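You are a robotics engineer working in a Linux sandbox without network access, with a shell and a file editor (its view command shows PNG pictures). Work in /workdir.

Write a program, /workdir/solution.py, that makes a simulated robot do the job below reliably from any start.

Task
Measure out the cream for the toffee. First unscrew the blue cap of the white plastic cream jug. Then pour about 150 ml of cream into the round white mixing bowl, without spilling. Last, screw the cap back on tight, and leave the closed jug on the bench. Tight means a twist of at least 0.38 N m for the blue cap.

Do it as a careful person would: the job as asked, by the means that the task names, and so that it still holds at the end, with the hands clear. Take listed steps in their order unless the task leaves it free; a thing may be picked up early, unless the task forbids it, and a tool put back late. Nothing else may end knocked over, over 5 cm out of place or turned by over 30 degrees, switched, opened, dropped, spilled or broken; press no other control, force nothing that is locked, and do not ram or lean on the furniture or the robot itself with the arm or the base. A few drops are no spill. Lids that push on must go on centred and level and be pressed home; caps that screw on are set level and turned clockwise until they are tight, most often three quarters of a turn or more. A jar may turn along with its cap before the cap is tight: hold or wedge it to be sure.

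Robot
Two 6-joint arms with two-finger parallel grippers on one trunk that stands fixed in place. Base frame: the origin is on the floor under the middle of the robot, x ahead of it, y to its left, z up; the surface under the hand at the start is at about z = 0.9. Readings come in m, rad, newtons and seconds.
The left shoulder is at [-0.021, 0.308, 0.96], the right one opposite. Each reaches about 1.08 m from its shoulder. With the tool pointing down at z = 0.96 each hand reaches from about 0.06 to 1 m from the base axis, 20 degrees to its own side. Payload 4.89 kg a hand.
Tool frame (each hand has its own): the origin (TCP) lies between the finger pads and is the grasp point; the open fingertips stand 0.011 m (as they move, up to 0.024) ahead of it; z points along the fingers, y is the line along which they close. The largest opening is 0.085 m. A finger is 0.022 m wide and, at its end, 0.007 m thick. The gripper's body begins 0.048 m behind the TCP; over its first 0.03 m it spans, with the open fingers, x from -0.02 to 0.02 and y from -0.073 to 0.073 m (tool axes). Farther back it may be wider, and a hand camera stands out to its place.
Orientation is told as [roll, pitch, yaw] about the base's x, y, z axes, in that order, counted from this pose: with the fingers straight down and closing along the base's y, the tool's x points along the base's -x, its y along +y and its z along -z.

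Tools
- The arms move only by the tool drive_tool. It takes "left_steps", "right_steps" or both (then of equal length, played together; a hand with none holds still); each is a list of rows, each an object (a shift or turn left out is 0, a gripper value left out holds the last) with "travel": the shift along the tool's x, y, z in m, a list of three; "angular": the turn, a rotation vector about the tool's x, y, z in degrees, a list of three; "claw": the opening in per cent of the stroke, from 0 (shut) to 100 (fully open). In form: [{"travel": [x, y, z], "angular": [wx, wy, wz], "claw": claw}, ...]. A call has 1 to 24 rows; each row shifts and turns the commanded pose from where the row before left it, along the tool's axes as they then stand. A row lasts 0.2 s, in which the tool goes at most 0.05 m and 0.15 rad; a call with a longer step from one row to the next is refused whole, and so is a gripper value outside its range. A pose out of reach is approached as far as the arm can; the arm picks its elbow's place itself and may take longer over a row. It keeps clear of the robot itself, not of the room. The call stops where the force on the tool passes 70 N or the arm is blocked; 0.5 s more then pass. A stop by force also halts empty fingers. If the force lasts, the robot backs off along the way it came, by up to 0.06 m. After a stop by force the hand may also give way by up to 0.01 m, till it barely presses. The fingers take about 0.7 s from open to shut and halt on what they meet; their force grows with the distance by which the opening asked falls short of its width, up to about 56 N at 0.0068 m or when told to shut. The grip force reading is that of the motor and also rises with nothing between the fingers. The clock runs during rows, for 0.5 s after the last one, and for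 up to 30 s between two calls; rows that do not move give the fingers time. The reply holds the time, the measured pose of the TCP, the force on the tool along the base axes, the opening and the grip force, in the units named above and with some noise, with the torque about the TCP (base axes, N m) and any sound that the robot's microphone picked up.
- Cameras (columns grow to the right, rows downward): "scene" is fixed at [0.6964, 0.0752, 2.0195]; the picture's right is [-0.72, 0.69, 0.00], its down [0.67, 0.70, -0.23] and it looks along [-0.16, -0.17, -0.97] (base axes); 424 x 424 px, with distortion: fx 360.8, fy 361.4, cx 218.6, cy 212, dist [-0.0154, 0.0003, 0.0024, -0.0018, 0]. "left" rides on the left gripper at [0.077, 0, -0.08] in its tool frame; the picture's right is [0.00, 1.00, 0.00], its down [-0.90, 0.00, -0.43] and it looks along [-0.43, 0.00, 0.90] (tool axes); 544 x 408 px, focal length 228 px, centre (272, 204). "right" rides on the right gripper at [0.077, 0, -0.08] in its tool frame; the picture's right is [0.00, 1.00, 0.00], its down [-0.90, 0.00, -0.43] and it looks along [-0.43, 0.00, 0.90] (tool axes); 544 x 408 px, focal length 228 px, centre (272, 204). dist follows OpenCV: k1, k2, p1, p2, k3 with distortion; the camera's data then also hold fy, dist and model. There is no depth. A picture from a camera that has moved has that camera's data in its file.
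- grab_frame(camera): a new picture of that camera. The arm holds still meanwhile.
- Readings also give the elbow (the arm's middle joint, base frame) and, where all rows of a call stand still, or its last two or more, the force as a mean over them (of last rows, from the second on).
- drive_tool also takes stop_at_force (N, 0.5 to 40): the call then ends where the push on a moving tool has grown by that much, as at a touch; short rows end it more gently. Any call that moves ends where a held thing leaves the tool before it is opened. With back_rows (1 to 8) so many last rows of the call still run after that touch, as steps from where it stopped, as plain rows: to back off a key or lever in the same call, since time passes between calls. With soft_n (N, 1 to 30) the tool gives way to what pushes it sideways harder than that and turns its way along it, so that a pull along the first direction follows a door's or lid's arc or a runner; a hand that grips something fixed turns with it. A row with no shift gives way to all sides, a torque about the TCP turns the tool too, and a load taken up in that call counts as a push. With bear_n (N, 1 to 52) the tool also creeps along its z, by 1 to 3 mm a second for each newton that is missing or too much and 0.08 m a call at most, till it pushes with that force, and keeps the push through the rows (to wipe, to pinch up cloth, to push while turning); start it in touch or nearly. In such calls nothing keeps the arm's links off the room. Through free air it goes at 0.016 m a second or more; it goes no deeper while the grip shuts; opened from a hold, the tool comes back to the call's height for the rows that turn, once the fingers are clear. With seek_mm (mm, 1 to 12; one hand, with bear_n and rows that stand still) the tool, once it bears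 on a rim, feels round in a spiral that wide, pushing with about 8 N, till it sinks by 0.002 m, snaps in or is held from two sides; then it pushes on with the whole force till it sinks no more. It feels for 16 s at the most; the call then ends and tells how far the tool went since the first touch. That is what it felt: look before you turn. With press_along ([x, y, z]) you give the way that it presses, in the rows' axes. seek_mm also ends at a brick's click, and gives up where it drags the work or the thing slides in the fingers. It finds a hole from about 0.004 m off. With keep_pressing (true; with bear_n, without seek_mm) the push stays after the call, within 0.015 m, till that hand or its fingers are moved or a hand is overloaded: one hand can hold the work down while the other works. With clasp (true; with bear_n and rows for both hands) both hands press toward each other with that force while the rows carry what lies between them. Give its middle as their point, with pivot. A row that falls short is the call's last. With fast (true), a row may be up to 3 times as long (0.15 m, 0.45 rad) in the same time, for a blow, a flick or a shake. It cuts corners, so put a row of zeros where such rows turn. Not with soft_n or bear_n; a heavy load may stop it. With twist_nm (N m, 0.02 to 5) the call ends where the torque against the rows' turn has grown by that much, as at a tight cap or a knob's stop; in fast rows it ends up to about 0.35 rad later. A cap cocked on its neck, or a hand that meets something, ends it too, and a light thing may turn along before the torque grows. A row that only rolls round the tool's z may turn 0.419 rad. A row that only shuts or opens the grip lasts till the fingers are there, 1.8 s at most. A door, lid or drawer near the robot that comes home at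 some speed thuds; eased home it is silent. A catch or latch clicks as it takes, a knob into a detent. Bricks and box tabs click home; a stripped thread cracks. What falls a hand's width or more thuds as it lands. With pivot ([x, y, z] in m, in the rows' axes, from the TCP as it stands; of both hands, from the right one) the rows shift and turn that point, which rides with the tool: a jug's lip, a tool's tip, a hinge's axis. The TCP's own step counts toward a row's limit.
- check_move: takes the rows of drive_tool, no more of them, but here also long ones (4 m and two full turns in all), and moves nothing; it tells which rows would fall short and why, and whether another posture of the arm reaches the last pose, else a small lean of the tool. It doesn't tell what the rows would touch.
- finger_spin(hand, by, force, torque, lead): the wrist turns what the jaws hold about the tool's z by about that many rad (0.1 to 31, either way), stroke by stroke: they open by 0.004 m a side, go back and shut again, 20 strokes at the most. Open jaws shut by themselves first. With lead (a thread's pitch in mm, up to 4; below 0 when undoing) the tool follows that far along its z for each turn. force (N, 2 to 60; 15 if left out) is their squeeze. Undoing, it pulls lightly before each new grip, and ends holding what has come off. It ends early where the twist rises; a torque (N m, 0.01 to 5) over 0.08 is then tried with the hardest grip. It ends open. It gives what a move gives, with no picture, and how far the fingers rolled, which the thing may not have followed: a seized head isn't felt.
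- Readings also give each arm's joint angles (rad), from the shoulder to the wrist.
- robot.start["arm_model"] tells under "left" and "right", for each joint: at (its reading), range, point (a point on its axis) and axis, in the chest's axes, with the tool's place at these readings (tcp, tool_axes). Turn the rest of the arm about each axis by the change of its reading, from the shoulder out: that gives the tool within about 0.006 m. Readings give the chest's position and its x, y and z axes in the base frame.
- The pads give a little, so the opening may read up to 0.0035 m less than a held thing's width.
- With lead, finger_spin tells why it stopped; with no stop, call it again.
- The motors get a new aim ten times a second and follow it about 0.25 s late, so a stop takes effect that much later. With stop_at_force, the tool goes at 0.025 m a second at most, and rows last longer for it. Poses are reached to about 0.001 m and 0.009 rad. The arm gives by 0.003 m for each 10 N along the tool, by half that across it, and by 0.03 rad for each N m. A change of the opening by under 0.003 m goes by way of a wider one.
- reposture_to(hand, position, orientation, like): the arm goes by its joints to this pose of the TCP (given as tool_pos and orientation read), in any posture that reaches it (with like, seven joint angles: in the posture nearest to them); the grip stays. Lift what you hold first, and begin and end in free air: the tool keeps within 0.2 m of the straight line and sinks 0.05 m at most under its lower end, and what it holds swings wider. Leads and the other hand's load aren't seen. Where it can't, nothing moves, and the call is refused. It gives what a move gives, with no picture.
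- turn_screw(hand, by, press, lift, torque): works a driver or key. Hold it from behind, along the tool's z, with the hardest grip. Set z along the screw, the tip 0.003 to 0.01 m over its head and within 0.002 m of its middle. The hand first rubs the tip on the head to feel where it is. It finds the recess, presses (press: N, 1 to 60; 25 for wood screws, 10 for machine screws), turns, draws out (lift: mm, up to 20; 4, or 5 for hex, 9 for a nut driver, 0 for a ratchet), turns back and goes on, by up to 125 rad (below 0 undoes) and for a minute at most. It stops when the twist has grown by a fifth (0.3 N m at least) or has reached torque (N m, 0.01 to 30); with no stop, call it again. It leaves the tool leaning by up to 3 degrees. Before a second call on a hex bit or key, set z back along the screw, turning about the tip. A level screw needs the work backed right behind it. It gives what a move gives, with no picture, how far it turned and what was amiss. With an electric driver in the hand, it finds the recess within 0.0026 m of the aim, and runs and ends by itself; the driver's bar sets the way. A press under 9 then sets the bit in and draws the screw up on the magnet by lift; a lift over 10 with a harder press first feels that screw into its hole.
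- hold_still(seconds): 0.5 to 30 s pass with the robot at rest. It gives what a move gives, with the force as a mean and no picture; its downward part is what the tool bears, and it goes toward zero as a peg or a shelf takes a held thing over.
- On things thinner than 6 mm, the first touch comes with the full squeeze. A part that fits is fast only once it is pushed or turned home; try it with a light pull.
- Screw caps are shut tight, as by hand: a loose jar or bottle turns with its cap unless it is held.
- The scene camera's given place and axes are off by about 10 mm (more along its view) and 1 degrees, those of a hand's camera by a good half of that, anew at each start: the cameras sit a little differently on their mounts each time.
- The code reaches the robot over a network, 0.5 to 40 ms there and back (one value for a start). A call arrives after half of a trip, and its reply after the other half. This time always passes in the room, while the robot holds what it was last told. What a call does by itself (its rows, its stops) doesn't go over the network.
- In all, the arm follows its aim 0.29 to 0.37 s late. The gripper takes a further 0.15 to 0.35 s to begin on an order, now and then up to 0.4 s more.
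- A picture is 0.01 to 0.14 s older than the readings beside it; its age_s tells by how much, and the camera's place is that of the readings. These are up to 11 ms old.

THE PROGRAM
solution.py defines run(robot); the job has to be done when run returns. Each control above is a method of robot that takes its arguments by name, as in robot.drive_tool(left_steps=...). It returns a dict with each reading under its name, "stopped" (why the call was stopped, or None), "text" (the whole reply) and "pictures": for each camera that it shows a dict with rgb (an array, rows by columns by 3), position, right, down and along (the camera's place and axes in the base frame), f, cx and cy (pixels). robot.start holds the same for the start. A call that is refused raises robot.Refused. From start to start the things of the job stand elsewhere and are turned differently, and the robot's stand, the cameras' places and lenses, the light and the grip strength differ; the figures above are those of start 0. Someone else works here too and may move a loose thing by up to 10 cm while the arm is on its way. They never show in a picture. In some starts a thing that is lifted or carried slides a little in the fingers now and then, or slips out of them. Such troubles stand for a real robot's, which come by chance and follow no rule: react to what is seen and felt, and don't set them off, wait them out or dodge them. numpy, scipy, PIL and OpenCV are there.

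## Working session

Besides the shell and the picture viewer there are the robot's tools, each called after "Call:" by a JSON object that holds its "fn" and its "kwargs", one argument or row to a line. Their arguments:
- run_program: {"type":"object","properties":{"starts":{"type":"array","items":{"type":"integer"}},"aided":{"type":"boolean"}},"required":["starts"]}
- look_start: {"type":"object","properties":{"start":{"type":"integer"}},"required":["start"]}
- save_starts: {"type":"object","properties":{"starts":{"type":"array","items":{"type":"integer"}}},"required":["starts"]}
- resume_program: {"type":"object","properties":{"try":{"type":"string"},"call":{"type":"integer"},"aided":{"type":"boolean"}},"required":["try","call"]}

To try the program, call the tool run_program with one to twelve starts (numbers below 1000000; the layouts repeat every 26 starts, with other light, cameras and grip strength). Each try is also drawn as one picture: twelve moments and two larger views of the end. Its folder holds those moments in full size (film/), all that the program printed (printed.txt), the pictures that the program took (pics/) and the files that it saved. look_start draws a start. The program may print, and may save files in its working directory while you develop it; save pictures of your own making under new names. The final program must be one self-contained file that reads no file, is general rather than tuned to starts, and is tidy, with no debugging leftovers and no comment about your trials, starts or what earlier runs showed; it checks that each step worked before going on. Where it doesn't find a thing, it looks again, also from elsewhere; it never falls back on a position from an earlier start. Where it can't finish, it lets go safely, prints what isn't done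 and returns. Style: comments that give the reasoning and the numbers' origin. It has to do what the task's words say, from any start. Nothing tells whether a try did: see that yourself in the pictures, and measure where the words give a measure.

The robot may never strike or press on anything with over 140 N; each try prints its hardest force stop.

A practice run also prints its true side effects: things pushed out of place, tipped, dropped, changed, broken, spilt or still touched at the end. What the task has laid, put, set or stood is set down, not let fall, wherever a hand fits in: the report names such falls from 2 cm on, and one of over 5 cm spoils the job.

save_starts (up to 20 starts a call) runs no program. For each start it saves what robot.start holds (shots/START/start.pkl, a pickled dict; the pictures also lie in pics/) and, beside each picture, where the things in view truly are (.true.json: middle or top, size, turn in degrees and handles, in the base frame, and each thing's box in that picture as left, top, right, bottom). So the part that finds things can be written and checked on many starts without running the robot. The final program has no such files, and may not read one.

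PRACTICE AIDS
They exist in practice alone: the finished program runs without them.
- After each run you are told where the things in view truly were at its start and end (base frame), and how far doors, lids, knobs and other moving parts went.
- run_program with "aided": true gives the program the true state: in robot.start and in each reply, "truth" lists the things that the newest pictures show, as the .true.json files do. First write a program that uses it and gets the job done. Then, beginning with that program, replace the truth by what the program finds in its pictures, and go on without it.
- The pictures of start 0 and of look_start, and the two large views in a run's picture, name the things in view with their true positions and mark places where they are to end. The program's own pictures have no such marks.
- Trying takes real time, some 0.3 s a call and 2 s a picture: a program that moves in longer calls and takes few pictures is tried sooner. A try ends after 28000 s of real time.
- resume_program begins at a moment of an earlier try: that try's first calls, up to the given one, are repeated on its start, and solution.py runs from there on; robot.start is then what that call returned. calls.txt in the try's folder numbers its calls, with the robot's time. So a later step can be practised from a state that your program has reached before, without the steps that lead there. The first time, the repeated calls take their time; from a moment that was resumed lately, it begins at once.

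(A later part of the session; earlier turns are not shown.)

View /workdir/dev/m.png

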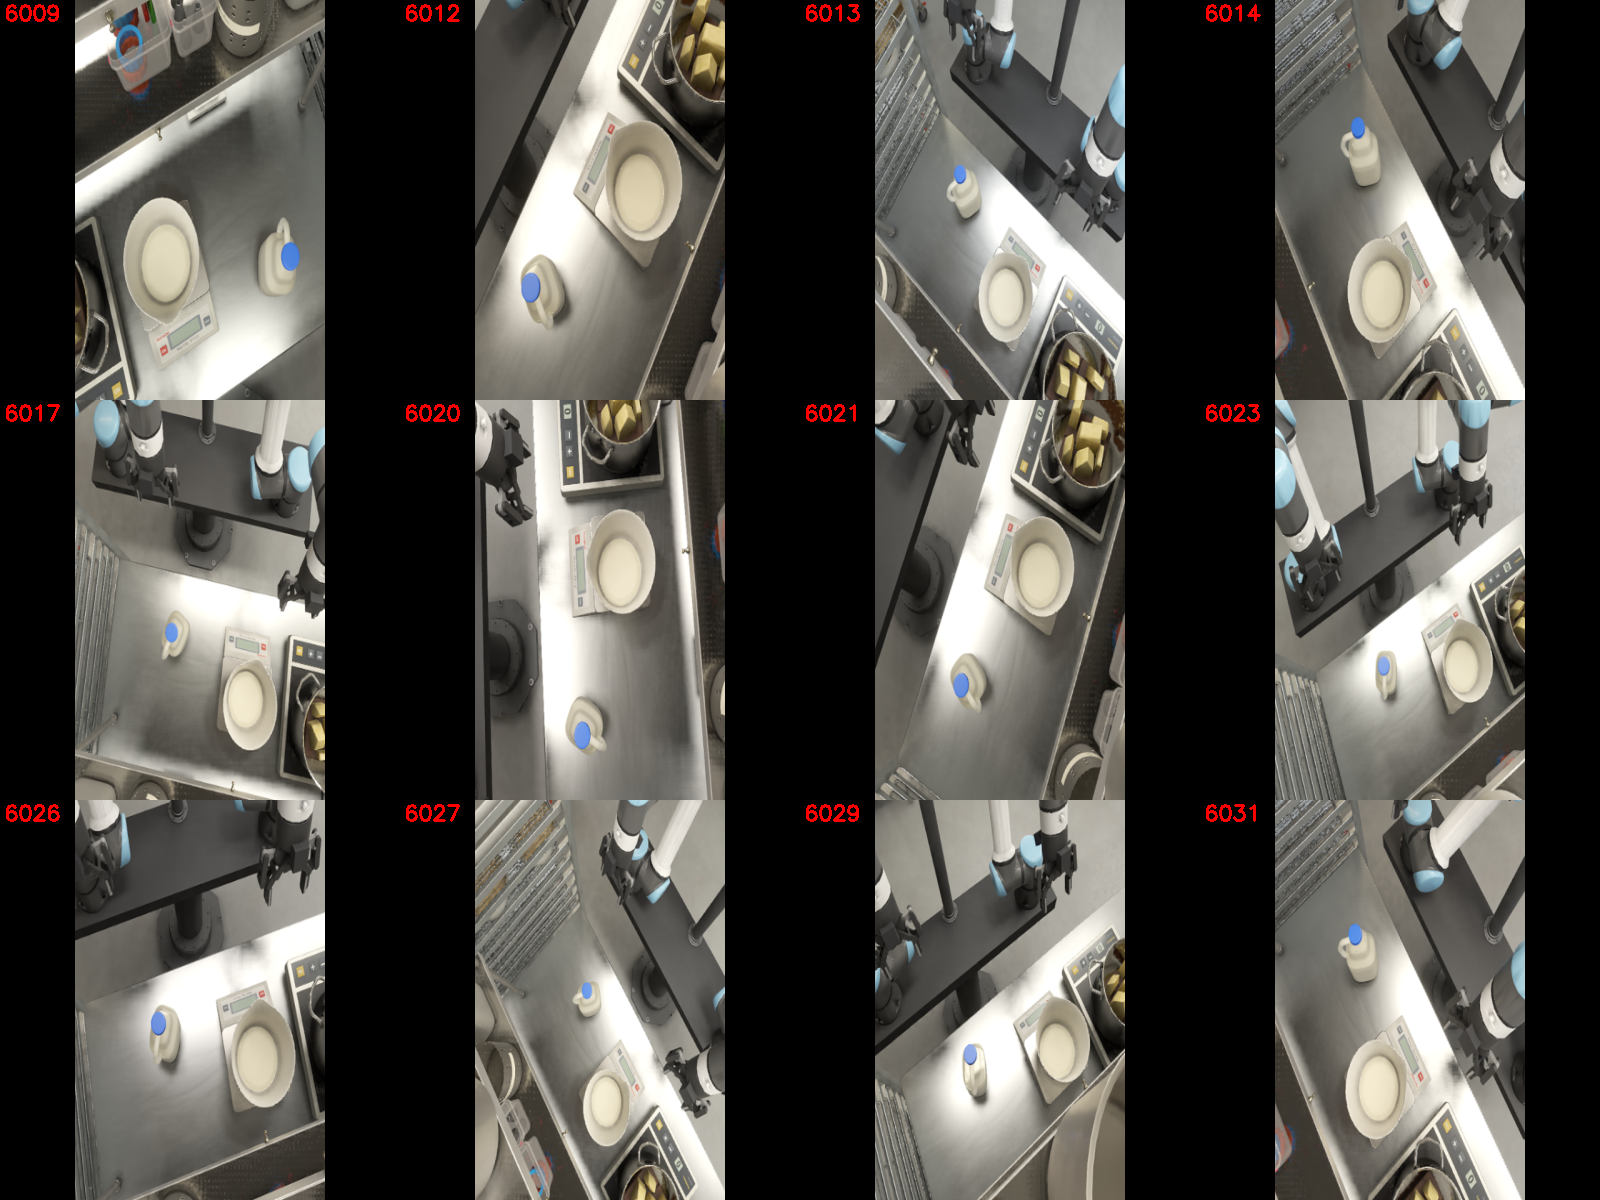

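```bash
cd /workdir; sed -n 1,430p solution.py
```

```text
"""Unscrew the cream jug, pour 150 ml into the mixing bowl, and screw the cap back on tight.

The bowl, the jug and its cap are found by matching their outlines in the pictures. The jug is
first stood where both arms can work on it. There the left hand holds it by its waist while the
right hand undoes the cap and keeps it. The left hand pours, measuring by the weight that leaves
its wrist, and stands the jug down again; the right hand sets the cap on and turns it tight.

Each step checks its outcome and raises Trouble if that is amiss. The hands then stand back, the
things are looked for afresh, and the step is taken up again from the state that they are in.
"""

from contextlib import suppress

import cv2
import numpy as np
from scipy import ndimage, optimize
from scipy.spatial.transform import Rotation, Slerp

UP = np.array([0.0, 0.0, 1.0])
TOOL_DOWN = np.diag([-1.0, 1.0, -1.0])      # the tool's axes at orientation [0, 0, 0]
OTHER = {"left": "right", "right": "left"}
CAMERAS = ("scene", "left", "right")
BENCH_Z = 0.9

# The jug (m), measured in its own frame: origin under the neck, x toward the handle. Each level
# is a rounded rectangle |x|^n + |y / 0.8|^n = h^n with the half length h listed here.
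JUG_LEVELS = [0.0, 0.002, 0.008, 0.115, 0.128, 0.14, 0.152, 0.162, 0.19, 0.2, 0.212, 0.222, 0.248]
JUG_HALF = [0.044, 0.052, 0.055, 0.055, 0.053, 0.048, 0.041, 0.038, 0.0355, 0.033, 0.025, 0.018, 0.017]
JUG_ASPECT, JUG_POWER, JUG_HEIGHT = 0.8, 3.5, 0.248
HANDLE_LINE = [(0.02, 0.218), (0.036, 0.215), (0.052, 0.208), (0.061, 0.193), (0.068, 0.174),
               (0.068, 0.155), (0.066, 0.135), (0.055, 0.117)]           # (x, z) of its middle
HANDLE_RADIUS = 0.008
CAP_RADIUS, CAP_HEIGHT = 0.0211, 0.014
CAP_ON_JUG = BENCH_Z + 0.244                # height of the cap's middle when it is tight
CAP_ON_BENCH = BENCH_Z + CAP_HEIGHT / 2
BOWL_RADIUS, BOWL_HEIGHT, SCALE_HEIGHT = 0.096, 0.129, 0.078
# Edges of an open finger as the hand's camera sees them (tool frame, mm): six of the pad, one of its link.
FINGER_EDGES = np.array([
    [(11, 49.5, -23), (11, 49.5, 10.7)], [(11, 49.5, 10.7), (11, 42.5, 10.7)], [(11, 42.5, 10.7), (-11, 42.5, 10.7)],
    [(-11, 42.5, 10.7), (-11, 42.5, -23)], [(11, 43.9, 10.7), (11, 43.9, -23)], [(11, 44, -24.3), (11, 49.5, -24.3)],
    [(13, 44.5, -28.5), (13, 33, -41)]])


def unit(v):
    return v / np.linalg.norm(v, axis=-1, keepdims=True)


def turn(vector):
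    return Rotation.from_rotvec(vector.reshape(-1, 3)).as_matrix().reshape(*vector.shape, 3)


def turn_vector(matrix):
    return Rotation.from_matrix(matrix).as_rotvec()


def heading(angle):
    return np.stack([np.cos(angle), np.sin(angle), np.zeros_like(angle)], -1)


def wrap(angle):
    return (angle + np.pi) % (2 * np.pi) - np.pi


def at_height(point, z):
    return np.array([point[0], point[1], z])


def lattice(reach, step, depth=0.0):
    """Shifts on a grid, up to `reach` either way in x and y and `depth` in z."""
    axes = [np.arange(-round(r / step), round(r / step) + 1) * step for r in (reach, reach, depth)]
    return np.stack(np.meshgrid(*axes), -1).reshape(-1, 3)


class View:
    """A picture with its camera, and the direction of the edges in it."""

    def __init__(self, picture):
        self.rgb = np.asarray(picture["rgb"], np.float32)
        self.eye = np.array(picture["position"], float)
        self.axes = np.array([picture["right"], picture["down"], picture["along"]], float)
        self.focal = np.array([picture["f"], picture.get("fy", picture["f"])])
        self.centre = np.array([picture["cx"], picture["cy"]]) - 0.5
        self.dist = np.array(picture.get("dist", np.zeros(5)), float)
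        # Edges are kept as twice their angle, so it is all one which side is the brighter, and
        # with a strength that levels off just above the picture's grain, so that a faint edge of
        # the white jug on a highlight counts as much as a hard one.
        soft = cv2.GaussianBlur(self.rgb, (0, 0), 1.0)
        gx, gy = (cv2.Sobel(soft, cv2.CV_32F, a, 1 - a) / 8 for a in (1, 0))
        power = (gx * gx + gy * gy).sum(2)
        grain = max(2.0, 6 * np.percentile(power, 25))
        self.edges = np.dstack([(gx * gx - gy * gy).sum(2), (2 * gx * gy).sum(2)]) / (power + grain)[..., None]
        self.free = np.ones(power.shape, np.float32)

    def distort(self, flat):
        k1, k2, p1, p2, k3 = self.dist
        x, y = flat[..., 0], flat[..., 1]
        r = x * x + y * y
        gain = 1 + r * (k1 + r * (k2 + r * k3))
        return np.stack([x * gain + 2 * p1 * x * y + p2 * (r + 2 * x * x),
                         y * gain + 2 * p2 * x * y + p1 * (r + 2 * y * y)], -1)

    def project(self, points):
        local = (points - self.eye) @ self.axes.T
        flat = np.clip(local[..., :2] / np.maximum(local[..., 2:], 1e-3), -2, 2)
        return (self.distort(flat) if self.dist.any() else flat) * self.focal + self.centre

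    def ray(self, pixels):
        flat = (pixels - self.centre) / self.focal
        ideal = flat
        for _ in range(4):
            ideal = ideal + flat - self.distort(ideal)
        return unit(np.concatenate([ideal, np.ones_like(ideal[..., :1])], -1) @ self.axes)

    def sample(self, image, points):
        """The image's values at a 2-d array of points in space; zero outside the picture."""
        return cv2.remap(image, self.project(points).astype(np.float32), None, cv2.INTER_LINEAR)

    def hide(self, balls, radii):
        """Leave out of every match what these balls (the robot's own parts) cover."""
        for ball, radius in zip(balls, radii):
            sight = unit(ball - self.eye)
            if sight @ self.axes[2] > 0.3 and np.linalg.norm(ball - self.eye) > 2 * radius:
                ring = ball + radius * unit(np.cross(sight, COMPASS @ self.axes[:2]))
                cv2.fillConvexPoly(self.free, cv2.convexHull(self.project(ring).astype(np.int32)), 0)
        self.edges *= self.free[..., None]

    def match(self, points, tangents, shifts, blur=0.0):
        """For each shift of a curve in space, how well edges run along it: 1 all round, 0 by chance.

        Up to half of the curve may be hidden at no cost.
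        """
        edges = cv2.GaussianBlur(self.edges, (0, 0), blur) if blur else self.edges
        field = np.dstack([edges, self.free])
        a, b = unit(self.project(points + 1e-3 * tangents) - self.project(points) + 1e-9).T
        scores = []
        for i in range(0, len(shifts), 2000):
            seen = self.sample(field, shifts[i:i + 2000, None] + points)
            agreement = seen[..., 0] @ (b * b - a * a) - seen[..., 1] @ (2 * a * b)
            scores.append(agreement / np.maximum(seen[..., 2].sum(1), len(points) / 2))
        return np.concatenate(scores)


def mount_error(view, tcp, axes):
    """Where a hand camera truly sits, less where it is said to (its own axes), from the open fingers.

    Their edges have to lie on edges, the pads' faces on something dark, and the pads' sides, which
    catch the light, on something lighter. The mount's half degree of tilt is left: it is absorbed
    at the pads, and makes only 1 mm at 0.1 m beyond them.
    """
    def both(points):
        return np.vstack([points, points * [1, -1, 1]]) / 1000 @ axes.T

    outline = both(np.vstack([np.linspace(a, b, 14)[1:-1] for a, b in FINGER_EDGES]))
    tangents = unit(both(np.repeat(FINGER_EDGES[:, 1] - FINGER_EDGES[:, 0], 12, 0)))
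    far_face, face, side = (both(np.linspace((x, y, -21), (x, y, 8), 8))
                            for x, y in ((-8, 42.5), (7, 42.5), (11, 46.8)))
    light = np.log((view.rgb.mean(2) + 5) / (np.median(view.rgb) + 5))
    best = np.zeros(3)
    for reach, step in ((0.018, 0.0012), (0.0018, 0.0003)):
        errors = best + lattice(reach, step, 2 * reach)
        shifts = tcp - errors @ view.axes
        fits = view.match(tcp + outline, tangents, shifts - tcp, blur=1.5)
        a, b, c = (np.vstack([view.sample(light, part[:, None] + line) for part in np.array_split(shifts, 4)])
                   for line in (far_face, face, side))
        scores = fits + (np.clip(c - b, -0.4, 0.4) - np.clip(a, -0.4, 0)).mean(1)
        best = errors[scores.argmax()]
    return best, fits[scores.argmax()]


def circle(radius, count):
    angles = np.linspace(0, 2 * np.pi, count, endpoint=False)
    return radius * heading(angles), heading(angles + np.pi / 2)


CAP_EDGES = np.vstack([circle(CAP_RADIUS, 90)[0] + s * CAP_HEIGHT / 2 * UP for s in (-1, 1)])
COMPASS = circle(1.0, 64)[0][:, :2]


def blue_patches(view):
    """The outline (px) of each deep blue patch: where its colour ends on rays from its middle.

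    The arms' pale blue covers have nearly as much green as blue, and so drop out.
    """
    red, green, blue = np.moveaxis(cv2.GaussianBlur(view.rgb, (0, 0), 0.7), 2, 0)
    depth = blue - (red + green) / 2
    labels, _ = ndimage.label((depth > 35) & (blue > 1.25 * green) & (blue > 1.5 * red))
    steps = np.arange(0, 100, 0.1)
    patches = []
    for label in 1 + np.flatnonzero(np.bincount(labels.ravel())[1:] >= 40):
        middle = np.argwhere(labels == label).mean(0)[::-1]
        colour = cv2.remap(depth, (middle + steps[:, None, None] * COMPASS).astype(np.float32), None, cv2.INTER_LINEAR)
        # Shade dims the colour gently; at the outline it more than halves within three pixels.
        outside = colour[30:] < np.maximum(0.45 * colour[:-30], 15)
        patches.append(middle + steps[30 + outside.argmax(0), None] * COMPASS)
    return patches


def fit_cap(view, patch, z=None, level=True):
    """The cap that best gives a patch's outline: its middle, its lean (a turn), the misfit in radii.

    Its size tells how far away it is. So does a known height z, but only from above; so that is
    not imposed but weighed in, a millimetre as three pixels. Stretches of the outline that are far
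    off count for little: there the cap is hidden, or runs into something else that is blue.
    """
    radius = np.median(np.linalg.norm(patch - patch.mean(0), axis=1))

    def unpack(v):
        return v[:3], np.zeros(3) if level else at_height(v[3:], 0)

    def beyond(v):
        middle, lean = unpack(v)
        reach = (view.project(middle + CAP_EDGES @ turn(lean).T) @ COMPASS.T).max(0)
        return (patch @ COMPASS.T - reach).max(1)

    def misfit(v, far):
        return np.append(far * np.tanh(beyond(v) / far), 0 if z is None else 3000 * (v[2] - z))

    best = [*(view.eye + view.ray(patch.mean(0)) * view.focal[0] * CAP_RADIUS / radius), 0, 0]
    for far in (1000.0, radius, 3.0, 1.2):      # px; what counts as far off shrinks as the fit closes in
        best = optimize.least_squares(misfit, best, x_scale=[1e-3] * 3 + [0.03] * 2, args=(far,), max_nfev=30).x
    return *unpack(best), np.sqrt(np.mean(beyond(best) ** 2) + misfit(best, 1)[-1] ** 2 / len(patch)) / radius


def fit_bowl(view, near, reach):
    """The middle of the bowl's rim within `reach` of a point and at its height, and how well it fits."""
    rim, tangents = circle(BOWL_RADIUS, 90)
    inside = np.vstack([0.4 * rim[::6], 0.8 * rim[::3]])
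    white = (view.rgb.min(2) > np.median(view.rgb.min(2))) * view.free
    for shifts in (lattice(reach, 0.003), lattice(0.004, 0.001)):
        scores = view.match(near + rim, tangents, shifts)
        if reach > 2 * BOWL_RADIUS:     # a wide search takes in the pan, which is as round but not white inside
            shares = [view.sample(white, near + part[:, None] + inside).mean(1) for part in np.array_split(shifts, 4)]
            scores *= np.minimum(np.concatenate(shares) / 0.6, 1)
        near = near + shifts[scores.argmax()]
    return near, scores.max()


def track_bowl(views, last):
    """How far the bowl has been pushed from `last`, and how well it fits there, summed over the pictures.

    Where much of the rim is hidden, some other arc may match as well in one picture. So the pictures
    vote, and the bowl counts as pushed only if another place wins clearly.
    """
    rim, tangents = circle(BOWL_RADIUS, 90)
    shifts = lattice(0.12, 0.003)
    far = np.linalg.norm(shifts, axis=1)
    scores = np.array([view.match(last + rim, tangents, shifts) for view in views])
    # Each camera votes for all within three steps of a match, as they disagree by that much.
    side = round(np.sqrt(len(shifts)))
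    votes = ndimage.maximum_filter(scores.reshape(-1, side, side), (1, 7, 7)).sum(0).ravel() * (far < 0.12)
    unmoved = votes[far < 0.01].max()
    if votes.max() < unmoved + 0.2:
        return np.zeros(3), unmoved
    return shifts[(votes + scores.sum(0)).argmax()], votes.max()


def jug_excess(points):
    """How far points (jug frame) lie outside the jug's body, sideways; below zero inside."""
    x, y, z = np.moveaxis(points, -1, 0)
    size = (abs(x) ** JUG_POWER + abs(y / JUG_ASPECT) ** JUG_POWER) ** (1 / JUG_POWER)
    return size - np.interp(z, JUG_LEVELS, JUG_HALF, left=0, right=0)


def jug_surface():
    """Points and normals of the body on a grid of level by angle, and of the handle's middle line."""
    levels = np.linspace(0, JUG_HEIGHT, 100)
    ring = heading(np.linspace(0, 2 * np.pi, 121))
    ring = ring / np.linalg.norm(ring, JUG_POWER, axis=1, keepdims=True) * [1, JUG_ASPECT, 0]
    body = np.interp(levels, JUG_LEVELS, JUG_HALF)[:, None, None] * ring + levels[:, None, None] * UP
    normals = unit(np.cross(np.gradient(body, axis=1), np.gradient(body, axis=0)))
    knots = np.insert(np.array(HANDLE_LINE), 1, 0, axis=1)
    handle = np.vstack([np.linspace(a, b, 8, endpoint=False) for a, b in zip(knots, knots[1:])])
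    return body, normals, handle


JUG_BODY, JUG_NORMALS, JUG_HANDLE = jug_surface()


def jug_outline(eye, place, yaw, capped):
    """The edges that an upright jug shows to a camera: points and tangents in the base frame."""
    spin = turn(yaw * UP)
    eye = (eye - place) @ spin
    # The body's outline is where its surface turns away from the camera.
    facing = ((eye - JUG_BODY) * JUG_NORMALS).sum(2) > 0
    grazing = np.zeros_like(facing)
    grazing[1:] |= facing[1:] != facing[:-1]
    grazing[:, 1:] |= facing[:, 1:] != facing[:, :-1]
    along = unit(np.gradient(JUG_HANDLE, axis=0))
    across = HANDLE_RADIUS * unit(np.cross(along, eye - JUG_HANDLE))
    points = [JUG_BODY[grazing], JUG_HANDLE + across, JUG_HANDLE - across]
    tangents = [unit(np.cross(JUG_NORMALS[grazing], eye - JUG_BODY[grazing])), along, along]
    if not capped:
        points.append(JUG_BODY[-1])
        tangents.append(unit(np.gradient(JUG_BODY[-1], axis=0)))
    points, tangents = np.vstack(points), np.vstack(tangents)
    # Drop what the body or the cap hides, and thin the rest to an even spacing as it is seen.
    sight = unit(eye - points)
    seen = jug_excess(points[:, None] + sight[:, None] * np.linspace(0, 0.25, 26)[:, None]).min(1) > -0.001
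    at_top = points + sight * (JUG_HEIGHT - points[:, 2:]) / sight[:, 2:]
    if capped:
        seen &= np.hypot(at_top[:, 0], at_top[:, 1]) > CAP_RADIUS + 0.002
    keep = np.flatnonzero(seen)[np.unique(np.round(at_top[seen] / 0.002), axis=0, return_index=True)[1]]
    return place + points[keep] @ spin.T, tangents[keep] @ spin.T


def fit_jug(view, place, reach, capped, yaw=None):
    """Place and yaw of the jug within `reach` of a place (and 30 degrees of a yaw), and how well it fits."""
    first_turns = np.arange(-180, 180, 10) if yaw is None else np.arange(-30, 31, 10)
    place, yaw, score = at_height(place, BENCH_Z), yaw or 0.0, 0.0
    stages = ((lattice(reach, 0.004), first_turns, 1.0),
              (lattice(0.006, 0.0015), np.arange(-12, 13, 4), 0.0),
              (lattice(0.002, 0.0005), np.arange(-3, 4), 0.0))
    for shifts, turns, blur in stages:
        yaws = yaw + np.radians(turns)
        scores = np.array([view.match(*jug_outline(view.eye, place, a, capped), shifts, blur) for a in yaws])
        i, j = np.unravel_index(scores.argmax(), scores.shape)
        place, yaw, score = place + shifts[j], wrap(yaws[i]), scores[i, j]
    return place, yaw, score


# ---------------------------------------------------------------- the arms and the room

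class Trouble(Exception):
    """A step did not work out as it should; it may be tried again."""


class Lost(Trouble):
    """A thing did not show from any of the places to look from."""


def tool_axes(yaw, lean=0.0):
    """The tool with its fingers closing level, leaning from straight down so as to point along `yaw`."""
    return turn(np.multiply.outer(yaw, UP)) @ turn(np.multiply.outer(lean, [0, -1, 0])) @ TOOL_DOWN


def dot(a, b):
    return (a * b).sum(-1)


class Arm:
    """One arm in the posture it starts in (elbow up), with its links as chains of balls."""

    # Balls along the upper arm, elbow, forearm and three wrist links: how many, and their radius.
    LINKS = ((7, 0.055), (3, 0.06), (9, 0.042), (4, 0.045), (3, 0.045), (5, 0.043))
    # Balls in the tool frame (x, y, z, radius): the camera, the box opposite it, knuckles, open fingers.
    HAND = np.array([(0.08, 0, -0.092, 0.03), (-0.05, 0, -0.1, 0.032)] + [
        (0, s * y, z, r) for s in (-1, 1) for y, z, r in
        ((0.02, -0.066, 0.024), (0.052, -0.062, 0.024), (0.054, -0.032, 0.016), (0.047, -0.015, 0.012),
         (0.046, 0.002, 0.012))])
    RADII = np.concatenate([np.full(count, radius) for count, radius in LINKS] + [HAND[:, 3]])
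    NEAR_LINKS, WRIST_ON, GRIPPER = np.s_[:17], np.s_[19:], np.s_[29:]

    def __init__(self, start, hand):
        model = start["arm_model"][hand]
        points, axes = np.array(model["point"]), np.array(model["axis"])
        side = unit(points[1] - points[0])
        self.mirror = np.array([1.0, -1.0 if hand == "left" else 1.0, 1.0])
        self.base = points[0] + start["chest position"]
        self.offsets = (points[[1, 3, 5]] - points[0]) @ side
        self.upper, self.fore = (np.linalg.norm(np.cross(points[b] - points[a], side)) for a, b in ((1, 3), (3, 4)))
        self.wrist = abs((points[6] - points[5]) @ axes[5])
        self.tool = abs((model["tcp"] - points[5]) @ axes[6])
        # Stay off the joints' ends and off a straight wrist, where the posture could flip. Swung by more
        # than 2.55 rad, the camera comes too near the wrist, and the robot holds back.
        self.limits = np.delete(model["range"], 2, 0) + [0.15, -0.15]
        self.limits[4] = 0.35, 2.5

    def joints(self, tcp, axes):
        """Joint angles for tool poses; NaN where one is out of reach."""
        x, z = axes[..., 0] * self.mirror, axes[..., 2] * self.mirror
        centre = (tcp - self.base) * self.mirror - self.tool * z
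        with np.errstate(invalid="ignore"):
            pan = (np.arctan2(centre[..., 1], centre[..., 0])
                   - np.arcsin(self.offsets[2] / np.hypot(centre[..., 0], centre[..., 1])))
            out, side = heading(pan), heading(pan + np.pi / 2)
            droop = np.arctan2(-dot(z, out), -z[..., 2])
            link = np.cos(droop)[..., None] * out - np.sin(droop)[..., None] * UP
            far, high = dot(centre - self.wrist * link, out), dot(centre - self.wrist * link, UP)
            elbow = np.arccos((far ** 2 + high ** 2 - self.upper ** 2 - self.fore ** 2) / (2 * self.upper * self.fore))
        lift = np.arctan2(far, high) - np.arctan2(self.fore * np.sin(elbow), self.upper + self.fore * np.cos(elbow))
        roll = np.arctan2(dot(np.cross(x, link), z), -dot(link, x))
        return np.stack([pan, lift, elbow, lift + elbow - droop, np.arccos(np.clip(dot(z, side), -1, 1)), roll], -1)

    def shape(self, joints):
        """The TCP, the tool's axes and the balls' middles at these joint angles."""
        pan, lift, elbow, bend, swing, roll = np.moveaxis(joints[..., None], -2, 0)
        out, side = heading(pan[..., 0]), heading(pan[..., 0] + np.pi / 2)
        droop = lift + elbow - bend
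        link = np.cos(droop) * out - np.sin(droop) * UP
        z = np.cos(swing) * side - np.sin(swing) * (np.sin(droop) * out + np.cos(droop) * UP)
        x = -np.cos(roll) * link - np.sin(roll) * np.cross(z, link)
        at_elbow = self.upper * (np.sin(lift) * out + np.cos(lift) * UP)
        at_wrist = at_elbow + self.fore * (np.sin(lift + elbow) * out + np.cos(lift + elbow) * UP)
        a, b, c = (offset * side for offset in self.offsets)
        centre = at_wrist + c + self.wrist * link
        ends = ((a, at_elbow + a), (at_elbow + b + 0.02 * side, at_elbow + a + 0.01 * side),
                (at_elbow + b, at_wrist + b), (at_wrist + b - 0.015 * side, at_wrist + c),
                (at_wrist + c - 0.015 * link, centre), (centre - 0.015 * z, centre + (self.tool - 0.1) * z))
        links = np.concatenate([np.linspace(*pair, count, axis=-2) for pair, (count, _) in zip(ends, self.LINKS)], -2)
        tcp = self.base + (centre + self.tool * z) * self.mirror
        x, z = x * self.mirror, z * self.mirror
        axes = np.stack([x, np.cross(z, x), z], -1)
        hand = tcp[..., None, :] + self.HAND[:, :3] @ np.swapaxes(axes, -1, -2)
        return tcp, axes, np.concatenate([self.base + links * self.mirror, hand], -2)


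class Room:
    """The kitchen's furniture, laid out from where the bowl is first seen on its scale."""

    # Boxes as (x from, x to, y from, y to, z from, z to): x and y from the middle of the scale's
    # platform, z from the bench top. They were measured in the camera pictures, to about 0.01 m.
    FURNITURE = np.array([
        (-0.30, 9, -9, 9, -9, 0),                       # bench
        (-0.37, 9, -9, -0.63, -9, 9),                   # tray rack
        (0.115, 9, -9, 9, 0.395, 9),                    # shelves, with all that is on them
        (0.12, 0.16, -0.57, -0.53, 0, 9),               # their post
        (0.26, 9, -9, 9, 0, 9),                         # socket and back rail
        (-0.175, 0.1, -0.105, 0.105, 0, SCALE_HEIGHT),  # scale
        (-0.21, 9, 0.16, 9, 0, 0.08)])                  # hob
    PAN_TOP, PAN_RADIUS = (0.02, 0.32, 0.215), 0.17     # with its handles
    TRUNK = np.array([(-0.06, 0.17, -0.55, 0.55, 0, 0.8), (-0.06, 0.03, -0.03, 0.03, 0, 9)])    # beam, mast

    def __init__(self, bowl):
        self.origin = at_height(bowl, BENCH_Z)
        self.bowl = bowl
        self.jug = None                 # the jug's place while it stands free, else None

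    def distance(self, points, with_jug=True):
        boxes = np.vstack([self.FURNITURE + np.repeat(self.origin, 2), self.TRUNK])
        beyond = np.maximum(boxes[:, 0::2] - points[..., None, :], points[..., None, :] - boxes[:, 1::2])
```

```bash
cd /workdir; sed -n 430,860p solution.py
```

```text
        beyond = np.maximum(boxes[:, 0::2] - points[..., None, :], points[..., None, :] - boxes[:, 1::2])
        nearest = (np.linalg.norm(np.maximum(beyond, 0), axis=-1) + np.minimum(beyond.max(-1), 0)).min(-1)
        drums = [(self.origin + self.PAN_TOP, self.PAN_RADIUS), (self.bowl, BOWL_RADIUS + 0.006)]   # with its spout
        if with_jug and self.jug is not None:
            drums += [(self.jug + 0.222 * UP, 0.077), (self.jug + 0.252 * UP, CAP_RADIUS)]      # handle, cap
        for top, radius in drums:
            beyond = np.stack([np.linalg.norm((points - top)[..., :2], axis=-1) - radius, (points - top)[..., 2]])
            nearest = np.minimum(nearest, np.linalg.norm(np.maximum(beyond, 0), axis=0) + np.minimum(beyond.max(0), 0))
        return nearest

    def on_bench(self, point):
        x, y, _ = point - self.origin
        return -0.33 < x < 0.26 and -0.63 < y < 0.3

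    def is_free(self, point, radius):
        """Whether a place on the bench has this much free room round it."""
        return self.on_bench(point) and self.distance(at_height(point, BENCH_Z + 0.07), with_jug=False) > radius


def gap_between(balls, radii, others, other_radii):
    squares = (dot(balls, balls)[..., None] + dot(others, others)[..., None, :]
               - 2 * balls @ np.swapaxes(others, -1, -2))
    return (np.sqrt(abs(squares)) - radii[:, None] - other_radii).min((-1, -2))


def straight(start, end, count=60):
    """Poses on the straight way from one pose (TCP, axes) to another."""
    share = np.linspace(0, 1, count)[:, None]
    return start[0] + share * (end[0] - start[0]), turn(share * turn_vector(end[1] @ start[1].T)) @ start[1]


class Hands:
    """The robot's controls in the base frame, with moves that keep off the room."""

    MARGIN = 0.04       # from the room and the other arm; the room is known to about 0.015

    def __init__(self, robot):
        self.robot, self.reading = robot, robot.start
        self.arms = {hand: Arm(robot.start, hand) for hand in OTHER}
        self.room = None
        self.camera_error = {camera: np.zeros(3) for camera in CAMERAS}

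    def call(self, control, **arguments):
        try:
            self.reading = getattr(self.robot, control)(**arguments)
        except self.robot.Refused as refusal:
            raise Trouble(f"{control} was refused: {refusal}") from refusal
        return self.reading["stopped"] or ""

    def drive(self, hand, rows, **options):
        return self.call("drive_tool", **{hand + "_steps": rows}, **options)

    def pose(self, hand):
        spin = Rotation.from_euler("xyz", self.reading[hand + "_orientation"]).as_matrix()
        return np.array(self.reading[hand + "_tool_pos"]), spin @ TOOL_DOWN

    def joints(self, hand):
        return np.delete(self.reading[hand + "_joint angles"], 2)

    def balls(self, hand):
        return self.arms[hand].shape(self.joints(hand))[2]

    def width(self, hand):
        return self.reading[hand + "_grip_width"]

    def grip(self, hand, percent):
        self.drive(hand, [{"claw": percent}])
        return self.width(hand)

    def bears(self, hand):
        """Whether the jug, of 9 to 10 N, hangs in a hand. A single reading is good to about 1 N."""
        return self.reading[hand + "_contact_force"][2] < -4 and self.width(hand) > 0.02

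    def weigh(self, hand, seconds):
        """The mean weight (N) of the jug in a hand."""
        self.call("hold_still", seconds=seconds)
        if not self.bears(hand):
            raise Trouble(f"the jug no longer hangs in the {hand} hand")
        return -self.reading[hand + "_mean force"][2]

    def picture(self, camera):
        return self.robot.grab_frame(camera=camera)["pictures"][camera]

    def view(self, camera):
        view = View(self.picture(camera))
        view.eye += self.camera_error[camera] @ view.axes
        for hand in OTHER:
            view.hide(self.balls(hand), Arm.RADII + (0.01 if camera == "scene" else 0))
        return view

    def clearance(self, hand, joints, with_jug=True, with_other=True):
        """The arm's least distance from anything at these joint angles; -1 where it can't take them."""
        arm = self.arms[hand]
        within = ((joints > arm.limits[:, 0]) & (joints < arm.limits[:, 1])).all(-1)
        return np.where(within, self.gap(hand, np.nan_to_num(joints), with_jug, with_other), -1.0)

    def gap(self, hand, joints, with_jug=True, with_other=True):
        balls, radii = self.arms[hand].shape(joints)[2], Arm.RADII
        gaps = [(self.room.distance(balls, with_jug) - radii).min(-1),
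                gap_between(balls[..., Arm.GRIPPER, :], radii[Arm.GRIPPER],
                            balls[..., Arm.NEAR_LINKS, :], radii[Arm.NEAR_LINKS]) - 0.02]     # the robot's own margin
        if with_other:
            gaps.append(gap_between(balls, radii, self.balls(OTHER[hand]), radii))
        return np.min(gaps, 0)

    def room_at(self, hand, tcp, axes, **options):
        return self.clearance(hand, self.arms[hand].joints(tcp, axes), **options)

    def follow(self, hand, path, pace=1.0, **options):
        """Drive through closely spaced poses. Pace 1 is 0.2 m/s or 0.6 rad/s, four fifths of the limit.

        Tells whether a touch that was asked for ended the move; to end short otherwise is trouble.
        """
        tcps, axes = path
        turns = Rotation.from_matrix(axes)
        effort = np.maximum(np.linalg.norm(np.diff(tcps, axis=0), axis=1) / 0.04,
                            (turns[:-1].inv() * turns[1:]).magnitude() / 0.12) / pace
        progress = np.append(0, np.cumsum(effort + 1e-9))
        # The first and last row of each call are half as long, so that the cream isn't jerked about.
        calls = int(np.ceil(progress[-1] / 23))
        lengths = np.array([0.5] + [1.0] * (int(np.ceil(progress[-1] / calls)) - 1) + [0.5])
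        marks = np.append(0, np.cumsum(np.tile(lengths, calls)))
        marks = np.minimum(marks / marks[-1] * progress[-1], progress[-1])
        tcps = np.stack([np.interp(marks, progress, column) for column in tcps.T], -1)
        turns = Slerp(progress, turns)(marks)
        rows = [{"travel": shift.tolist(), "angular": spin.tolist()} for shift, spin in
                zip(turns[:-1].inv().apply(np.diff(tcps, axis=0)), (turns[:-1].inv() * turns[1:]).as_rotvec(True))]
        for i in range(0, len(rows), len(lengths)):
            stop = self.drive(hand, rows[i:i + len(lengths)], **options)
            if "as much as was asked" in stop:
                return True
            if stop:
                raise Trouble(stop)
        # The arm's own error and its give under the jug make less than half of this.
        tcp, now = self.pose(hand)
        if np.linalg.norm(tcp - tcps[-1]) > 0.015 or np.linalg.norm(turn_vector(now.T @ axes[-1])) > 0.1:
            raise Trouble(f"the {hand} hand fell short of {np.round(tcps[-1], 3)}")
        return False

    def move(self, hand, tcp, axes=None, pace=0.5, **options):
        """A straight move."""
        now = self.pose(hand)
        return self.follow(hand, straight(now, (tcp, now[1] if axes is None else axes)), pace, **options)

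    def settle(self, hand, tcp, axes):
        """A straight move that ends within 1 mm: a long one alone misses by up to 3 mm."""
        for _ in range(3):
            now = self.pose(hand)
            if np.linalg.norm(now[0] - tcp) < 0.001 and np.linalg.norm(turn_vector(axes @ now[1].T)) < 0.012:
                break
            self.move(hand, tcp, axes)

    def route(self, hand, tcp, axes):
        """Poses along a free way to a pose, or None: the joints' direct way, bent at two points as needed."""
        arm, start = self.arms[hand], self.joints(hand)
        goal = arm.joints(tcp, axes)
        if self.clearance(hand, goal) < 0:
            return None
        share = np.linspace(0, 1, 37)
        direct = start + share[:, None] * (goal - start)
        bumps = np.stack([np.interp(share, [0, 1 / 3, 2 / 3, 1], row) for row in np.eye(4)[1:3]], -1)
        # Where an end of the way is nearer to something than the margin, the way need only draw off from there.
        first, last = self.gap(hand, direct[[0, -1]]) - 0.003
        wanted = np.minimum(self.MARGIN, np.minimum(first + 0.15 * share, last + 0.15 * (1 - share)))
        low, high = np.minimum(arm.limits[:, 0], start), np.maximum(arm.limits[:, 1], start)
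        random = np.random.default_rng(0)
        bends = np.zeros((1, 2, 6))
        for spread in (0.1, 0.2, 0.4, 0.4, 0.2, 0.2, 0.1, 0.1, 0.05, 0):
            ways = np.clip(direct + bumps @ bends, low, high)
            gaps = self.gap(hand, ways)
            lack = np.maximum(wanted - gaps, 0)
            best = np.argmin(100 * (lack.max(1) + lack.mean(1)) + np.linalg.norm(bends, axis=(1, 2)))
            if lack[best].max() < 0.003:
                break
            bends = bends[best] + spread * random.normal(size=(80, 2, 6)) * np.linspace(0, 1, 80)[:, None, None]
        return None if (gaps[best] < np.minimum(wanted - 0.004, 0.015)).any() else arm.shape(ways[best])[:2]

    def travel(self, hand, tcp, axes):
        """Go to a pose through free air."""
        if abs(self.arms[hand].joints(tcp, axes) - self.joints(hand)).max() < 0.02:
            return
        way = self.route(hand, tcp, axes)
        if way is None:
            raise Trouble(f"no free way for the {hand} arm to {np.round(tcp, 3)}")
        self.follow(hand, way)

    def wait_near(self, hand, tcp, axes, others_way=None):
        """Go to the roomy place nearest to `tcp`, clear also of the joint angles that the other arm is to take."""
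        tcps = tcp + lattice(0.15, 0.03, 0.06) + 0.06 * UP
        joints = self.arms[hand].joints(tcps, axes)
        gap = self.clearance(hand, joints)
        if others_way is not None:
            balls = self.arms[hand].shape(np.nan_to_num(joints))[2]
            for others in self.arms[OTHER[hand]].shape(others_way)[2]:
                gap = np.minimum(gap, gap_between(balls, Arm.RADII, others, Arm.RADII))
        cost = np.linalg.norm(tcps - tcp, axis=1) + 20 * np.maximum(self.MARGIN + 0.01 - gap, 0)
        cost[np.linalg.norm(tcps - self.pose(hand)[0], axis=1) < 0.01] -= 0.1       # don't stir for a small gain
        self.travel(hand, tcps[cost.argmin()], axes)

    def rise(self, hand, z):
        """Take a hand straight up, or up and back where a shelf is over it, till all of it is above z."""
        tcp, axes = self.pose(hand)
        short = z - (self.balls(hand)[:, 2] - Arm.RADII)[Arm.WRIST_ON].min()
        if short > 0:
            ends = [tcp + short * UP - [back, 0, 0] for back in (0, 0.04, 0.08, 0.14, 0.2)]
            rooms = [self.room_at(hand, *straight((tcp, axes), (end, axes), 8), with_jug=False)[1:].min()
                     for end in ends]
            self.move(hand, ends[np.argmax(np.minimum(rooms, 0.02))])


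# ---------------------------------------------------------------- pouring

WANTED_ML = 150
NEWTONS_PER_ML = 0.00981        # cream is as dense as water to within 1 %
EMPTY_JUG_NEWTONS = 0.5
# The tilt at which cream reaches the lip, by the millilitres in the jug; worked out from its shape.
FILL_ML, BRIM_DEGREES = [329, 538, 749, 963, 1200, 1327, 1410], [92, 88, 84, 80, 75, 70, 60]
ML_PER_DEGREE = 63              # by weight; the slope of that table makes it 53
LIP = np.array([0.0, 0.014, JUG_HEIGHT])


class Gauge:
    """How much cream has left the jug, told from its weight at the wrist.

    A mean over T seconds is good to 0.13 N / sqrt(T), or 9 ml for 2 s: too rough to stop on. So a
    particle filter ties the weighings together by how a jug pours: the surplus that stands above
    the lip runs off with a time constant of 4 to 16 s. That gives the amount to about 6 ml.
    """

    COUNT, NOISE = 6000, 0.13

    def __init__(self, hands, seconds):
        self.hands, self.random = hands, np.random.default_rng(0)
        self.full = self.random.normal(hands.weigh("left", seconds), self.NOISE / np.sqrt(seconds), self.COUNT)
        self.lag = np.exp(self.random.uniform(np.log(4), np.log(16), self.COUNT))
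        self.poured, self.surplus = np.zeros(self.COUNT), np.zeros(self.COUNT)
        self.time = hands.reading["t"]

    def amount(self):
        return self.poured.mean()

    def flow(self):
        return np.mean(np.maximum(self.surplus, 0) / self.lag)

    def brim(self):
        left = (self.full.mean() - EMPTY_JUG_NEWTONS) / NEWTONS_PER_ML - self.amount()
        return np.interp(left, FILL_ML, BRIM_DEGREES)

    def begin(self):
        """The hand is at the brim's tilt; the jug, sagging in the pads, lags it by an unknown angle."""
        self.surplus = ML_PER_DEGREE * self.random.uniform(-17, 4, self.COUNT)
        self.time = self.hands.reading["t"]

    def tipped(self, degrees):
        self.surplus += self.random.normal(ML_PER_DEGREE * degrees, min(16 * abs(degrees), 8), self.COUNT)

    def weigh(self, seconds):
        weight = self.hands.weigh("left", seconds)
        elapsed, self.time = self.hands.reading["t"] - self.time, self.hands.reading["t"]
        # One guess in a hundred allows for the jug having just turned in the fingers.
        self.surplus += self.random.normal(0, np.where(self.random.random(self.COUNT) < 0.01, 150, 3))
        midway, gone = (np.maximum(self.surplus, 0) * (1 - np.exp(-t / self.lag))
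                        for t in (elapsed - seconds / 2, elapsed))
        misfit = (self.full - NEWTONS_PER_ML * (self.poured + midway) - weight) ** 2 * seconds / self.NOISE ** 2
        odds = np.cumsum(np.exp((misfit.min() - misfit) / 2))
        kept = np.searchsorted(odds / odds[-1], (np.arange(self.COUNT) + 0.5) / self.COUNT)
        self.full, self.lag = self.full[kept], self.lag[kept] * self.random.lognormal(0, 0.03, self.COUNT)
        self.poured, self.surplus = (self.poured + gone)[kept], (self.surplus - gone)[kept]


class Pourer:
    """The left hand with the open jug in it, steered by the jug's lip."""

    LIFT = 0.03 * UP

    def __init__(self, hands, place, yaw):
        self.hands, self.yaw = hands, yaw
        tcp, axes = hands.pose("left")
        self.lip = place + turn(yaw * UP) @ LIP
        self.pivot = (self.lip - tcp) @ axes        # the lip in the tool frame
        self.grip = turn(-yaw * UP) @ axes          # the tool's axes in the jug's frame
        self.width = hands.width("left")
        self.way = straight((tcp + self.LIFT, axes), (tcp + self.LIFT, axes), 1)
        hands.move("left", tcp + self.LIFT, pace=0.2)

    def plan(self, tilt):
        """Lay out the way to the bowl, arriving at this tilt (degrees), with the yaw that leaves most room.

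        The jug tips as it goes, which keeps it low and the wrist under the shelf. The lip ends short
        of the bowl's middle, as the stream leaps ahead, and as low as the fingers clear the rim.
        """
        bowl, best = self.hands.room.bowl, -np.inf
        for yaw in np.radians([-10, 0, -20, 10, -30, -40]):
            lips = bowl + [(-0.025, -0.2, 0.09), (0, -0.1, 0.095), (0, -0.03, 0.085)] @ turn(yaw * UP).T
            stations = np.column_stack([[self.lip + self.LIFT, *lips], [self.yaw, (self.yaw + 2 * yaw) / 3, yaw, yaw],
                                        -np.radians([0, tilt / 2, tilt - 6, tilt])])
            steps = np.vstack([np.linspace(a, b, 15) for a, b in zip(stations, stations[1:])])
            axes = Rotation.from_euler("ZX", steps[:, 3:]).as_matrix() @ self.grip
            way = steps[:, :3] - axes @ self.pivot, axes
            gap = min(self.hands.room_at("left", *way, with_jug=False).min(), 0.003)
            if gap > best:
                best, chosen = gap, way
        if best < -0.01:        # the model has the fingers open, 0.013 further out than they are
            raise Trouble("there is no room to pour")
        return chosen

    def go_along(self, tcps, axes, higher=0.0):
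        """Follow a way on from wherever the hand is on it. Tells whether it got to the end without a jolt."""
        self.hands.weigh("left", 1)         # an empty hand must not sweep on to where the jug may stand
        tcp, now = self.hands.pose("left")
        i = (np.linalg.norm(tcps - tcp, axis=1) + 0.1 * np.linalg.norm(axes - now, axis=(1, 2))).argmin()
        way = np.array([tcp, *(tcps[i:] + higher * UP)]), np.array([now, *axes[i:]])
        return not self.hands.follow("left", way, pace=0.5, stop_at_force=6)

    def go_to_bowl(self, tilt):
        self.way = self.plan(tilt)
        for _ in range(4):
            arrived = self.go_along(*self.way)
            # A small slide does no harm. The waist tapers, so that one of 0.014 m shows as 0.002 m in the opening.
            if abs(self.hands.width("left") - self.width) > 0.002:
                break
            if arrived:
                return
        raise Trouble("the jug slipped or met something on its way to the bowl")

    def tip(self, degrees):
        """Tip the jug about its lip. Gives how far it went: the arm saves up turns of under half a degree."""
        before, count = self.hands.pose("left")[1], int(abs(degrees) // 3) + 1
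        rows = [{"angular": (-self.grip[0] * degrees / count).tolist()}] * count
        stop = self.hands.drive("left", rows, pivot=self.pivot.tolist())
        if stop:
            raise Trouble(stop)
        return -np.degrees(turn_vector(before.T @ self.hands.pose("left")[1]) @ self.grip[0])

    def trickle(self, gauge):
        """Keep a thin stream running, thinner toward the end, till the gauge tells the wanted amount."""
        aim = WANTED_ML - 4     # too little can be mended, too much can't
        for _ in range(60):
            # The cream runs on for 1.2 s till it is tipped back, and for 0.5 s before each weighing.
            gauge.weigh(float(np.clip((aim - gauge.amount()) / max(gauge.flow(), 0.01) - 1.7, 0.5, 2)))
            missing = aim - gauge.amount()
            if missing < 1.2 * gauge.flow():
                return
            # A surplus of 45 ml makes 5 ml a second. Going by the upper quartile errs toward too little.
            degrees = min((min(missing + 10, 45) - np.percentile(gauge.surplus, 75)) / ML_PER_DEGREE, 1)
            if not -0.5 < degrees < 0.15:
                gauge.tipped(self.tip(degrees))
        raise Trouble("the cream does not run")

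    def measure_out(self, gauge):
        """Pour, stop the stream, weigh at leisure, and top up if it is short."""
        gauge.begin()
        for _ in range(4):
            self.trickle(gauge)
            gauge.tipped(self.tip(-4))
            gauge.weigh(25)
            if gauge.amount() > WANTED_ML - 8:
                return

    def come_back(self):
        """Back along the way; higher up, if jolt after jolt tells that the jug has slid down and touches."""
        tcps, axes = self.way
        for higher in (0.0, 0.0, 0.015, 0.03, 0.045):
            if self.go_along(tcps[::-1], axes[::-1], higher):
                return


# ---------------------------------------------------------------- the job

# The jug is worked on to the right of the scale, clear of shelf and rack, with its handle turned
# away from the left hand. Its body is wider than the jaws, so that hand takes it by the waist; a
# roll of the wrist then tips it to the left, over the bowl.
WORK_SPOT, WORK_YAW = np.array([-0.12, -0.30, 0.0]), np.radians(-25)
WAIST, WAIST_LEAN = 0.177 * UP, np.radians(70)
WAIST_WIDTH, CAP_WIDTH, NECK_WIDTH = 0.059, 0.043, 0.031
CREAM_Z = BENCH_Z + 0.057               # the jug's centre of mass, with about a litre in it
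TOP_GRIP_Z = CAP_ON_JUG + 0.005         # the fingertips just clear the handle
HOVER_Z = CAP_ON_JUG + 0.085            # from here the hand's camera sees the whole jug, past a held cap
OVER_JUG = tool_axes(WORK_YAW + np.pi / 2)      # the camera to the side, from where the handle shows best
# Where a hand waits and looks over the bench: x, y, z from the foot of the scale, yaw, lean.
LOOKOUTS = {"left": [(-0.22, 0.08, 0.42, 0.0, 0.4), (-0.3, 0.0, 0.45, -0.7, 0.5)],
            "right": [(-0.33, -0.4, 0.42, 0.0, 0.3), (-0.15, -0.3, 0.45, 0.5, 0.0), (-0.2, -0.42, 0.35, 0.3, 0.7)]}
CAP_WAITS = np.array([-0.17, -0.42, 0.36])      # clear of the tipped jug, in sight of the bowl
FAR_SIGHT_ERROR = 0.06  # about twice what the scene camera's mount makes where it couldn't be trued up
BOWL_SCORE = 0.6        # a circle matches the rim in plain view by 0.7 to 0.95, and other arcs by up to 0.55
JUG_SCORE = 0.42        # the jug's outline matches the jug by 0.5 to 0.9, and clutter by 0.2 to 0.4


class Job:
    def __init__(self, robot):
        self.hands = Hands(robot)
        self.room = None
        self.place = self.yaw = None    # the jug, as last seen; None once that can't be trusted
        self.capped = True              # whether the cap sits on the jug
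        self.screwed = True             # and whether it is in its thread, rather than loose
        self.tight_z = None             # the cap's height before it was undone, as the right camera makes it
        self.vain_grips = []            # hand and joint angles of grips on its top that came to nothing
        self.seatings = 0               # goes in a row at setting the cap on the neck
        self.gauge = None
        self.poured = False

    # ------------------------------------------------------------ looking

    def survey(self):
        """Find the bowl, and with it the furniture; true up the cameras."""
        hands = self.hands
        for hand in OTHER:
            error, score = mount_error(View(hands.picture(hand)), *hands.pose(hand))
            if score > 0.3:
                hands.camera_error[hand] = error
        ahead = np.array([0.6, 0.05, BENCH_Z + SCALE_HEIGHT + BOWL_HEIGHT])
        first_views = [hands.view(camera) for camera in CAMERAS]
        rough, score = max((fit_bowl(view, ahead, 0.35) for view in first_views), key=lambda fit: fit[1])
        if score < BOWL_SCORE:
            hands.move("left", hands.pose("left")[0] + [-0.02, 0.04, 0.0])      # uncovers more, sees anew
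            raise Trouble("the bowl is not to be seen")
        self.room = hands.room = Room(rough)
        # The scene camera's tilt makes up to 0.035 m on the bench; a hand's camera is nearer, and so better.
        for hand, lookout in (("left", 0), ("left", 1), ("right", 1)):
            self.park(hand, lookout)
            rim, score = fit_bowl(hands.view(hand), rough, 0.135)
            if score > BOWL_SCORE:
                self.room = hands.room = Room(rim)
                scene = hands.view("scene")
                again, score = fit_bowl(scene, rim, 0.06)
                if score > BOWL_SCORE:
                    hands.camera_error["scene"] += scene.axes @ (rim - again)
                    first_views[0].eye += rim - again
                # If the bowl was pushed since the first pictures, the furniture was not.
                self.room.origin += track_bowl(first_views, rim)[0]
                return
```

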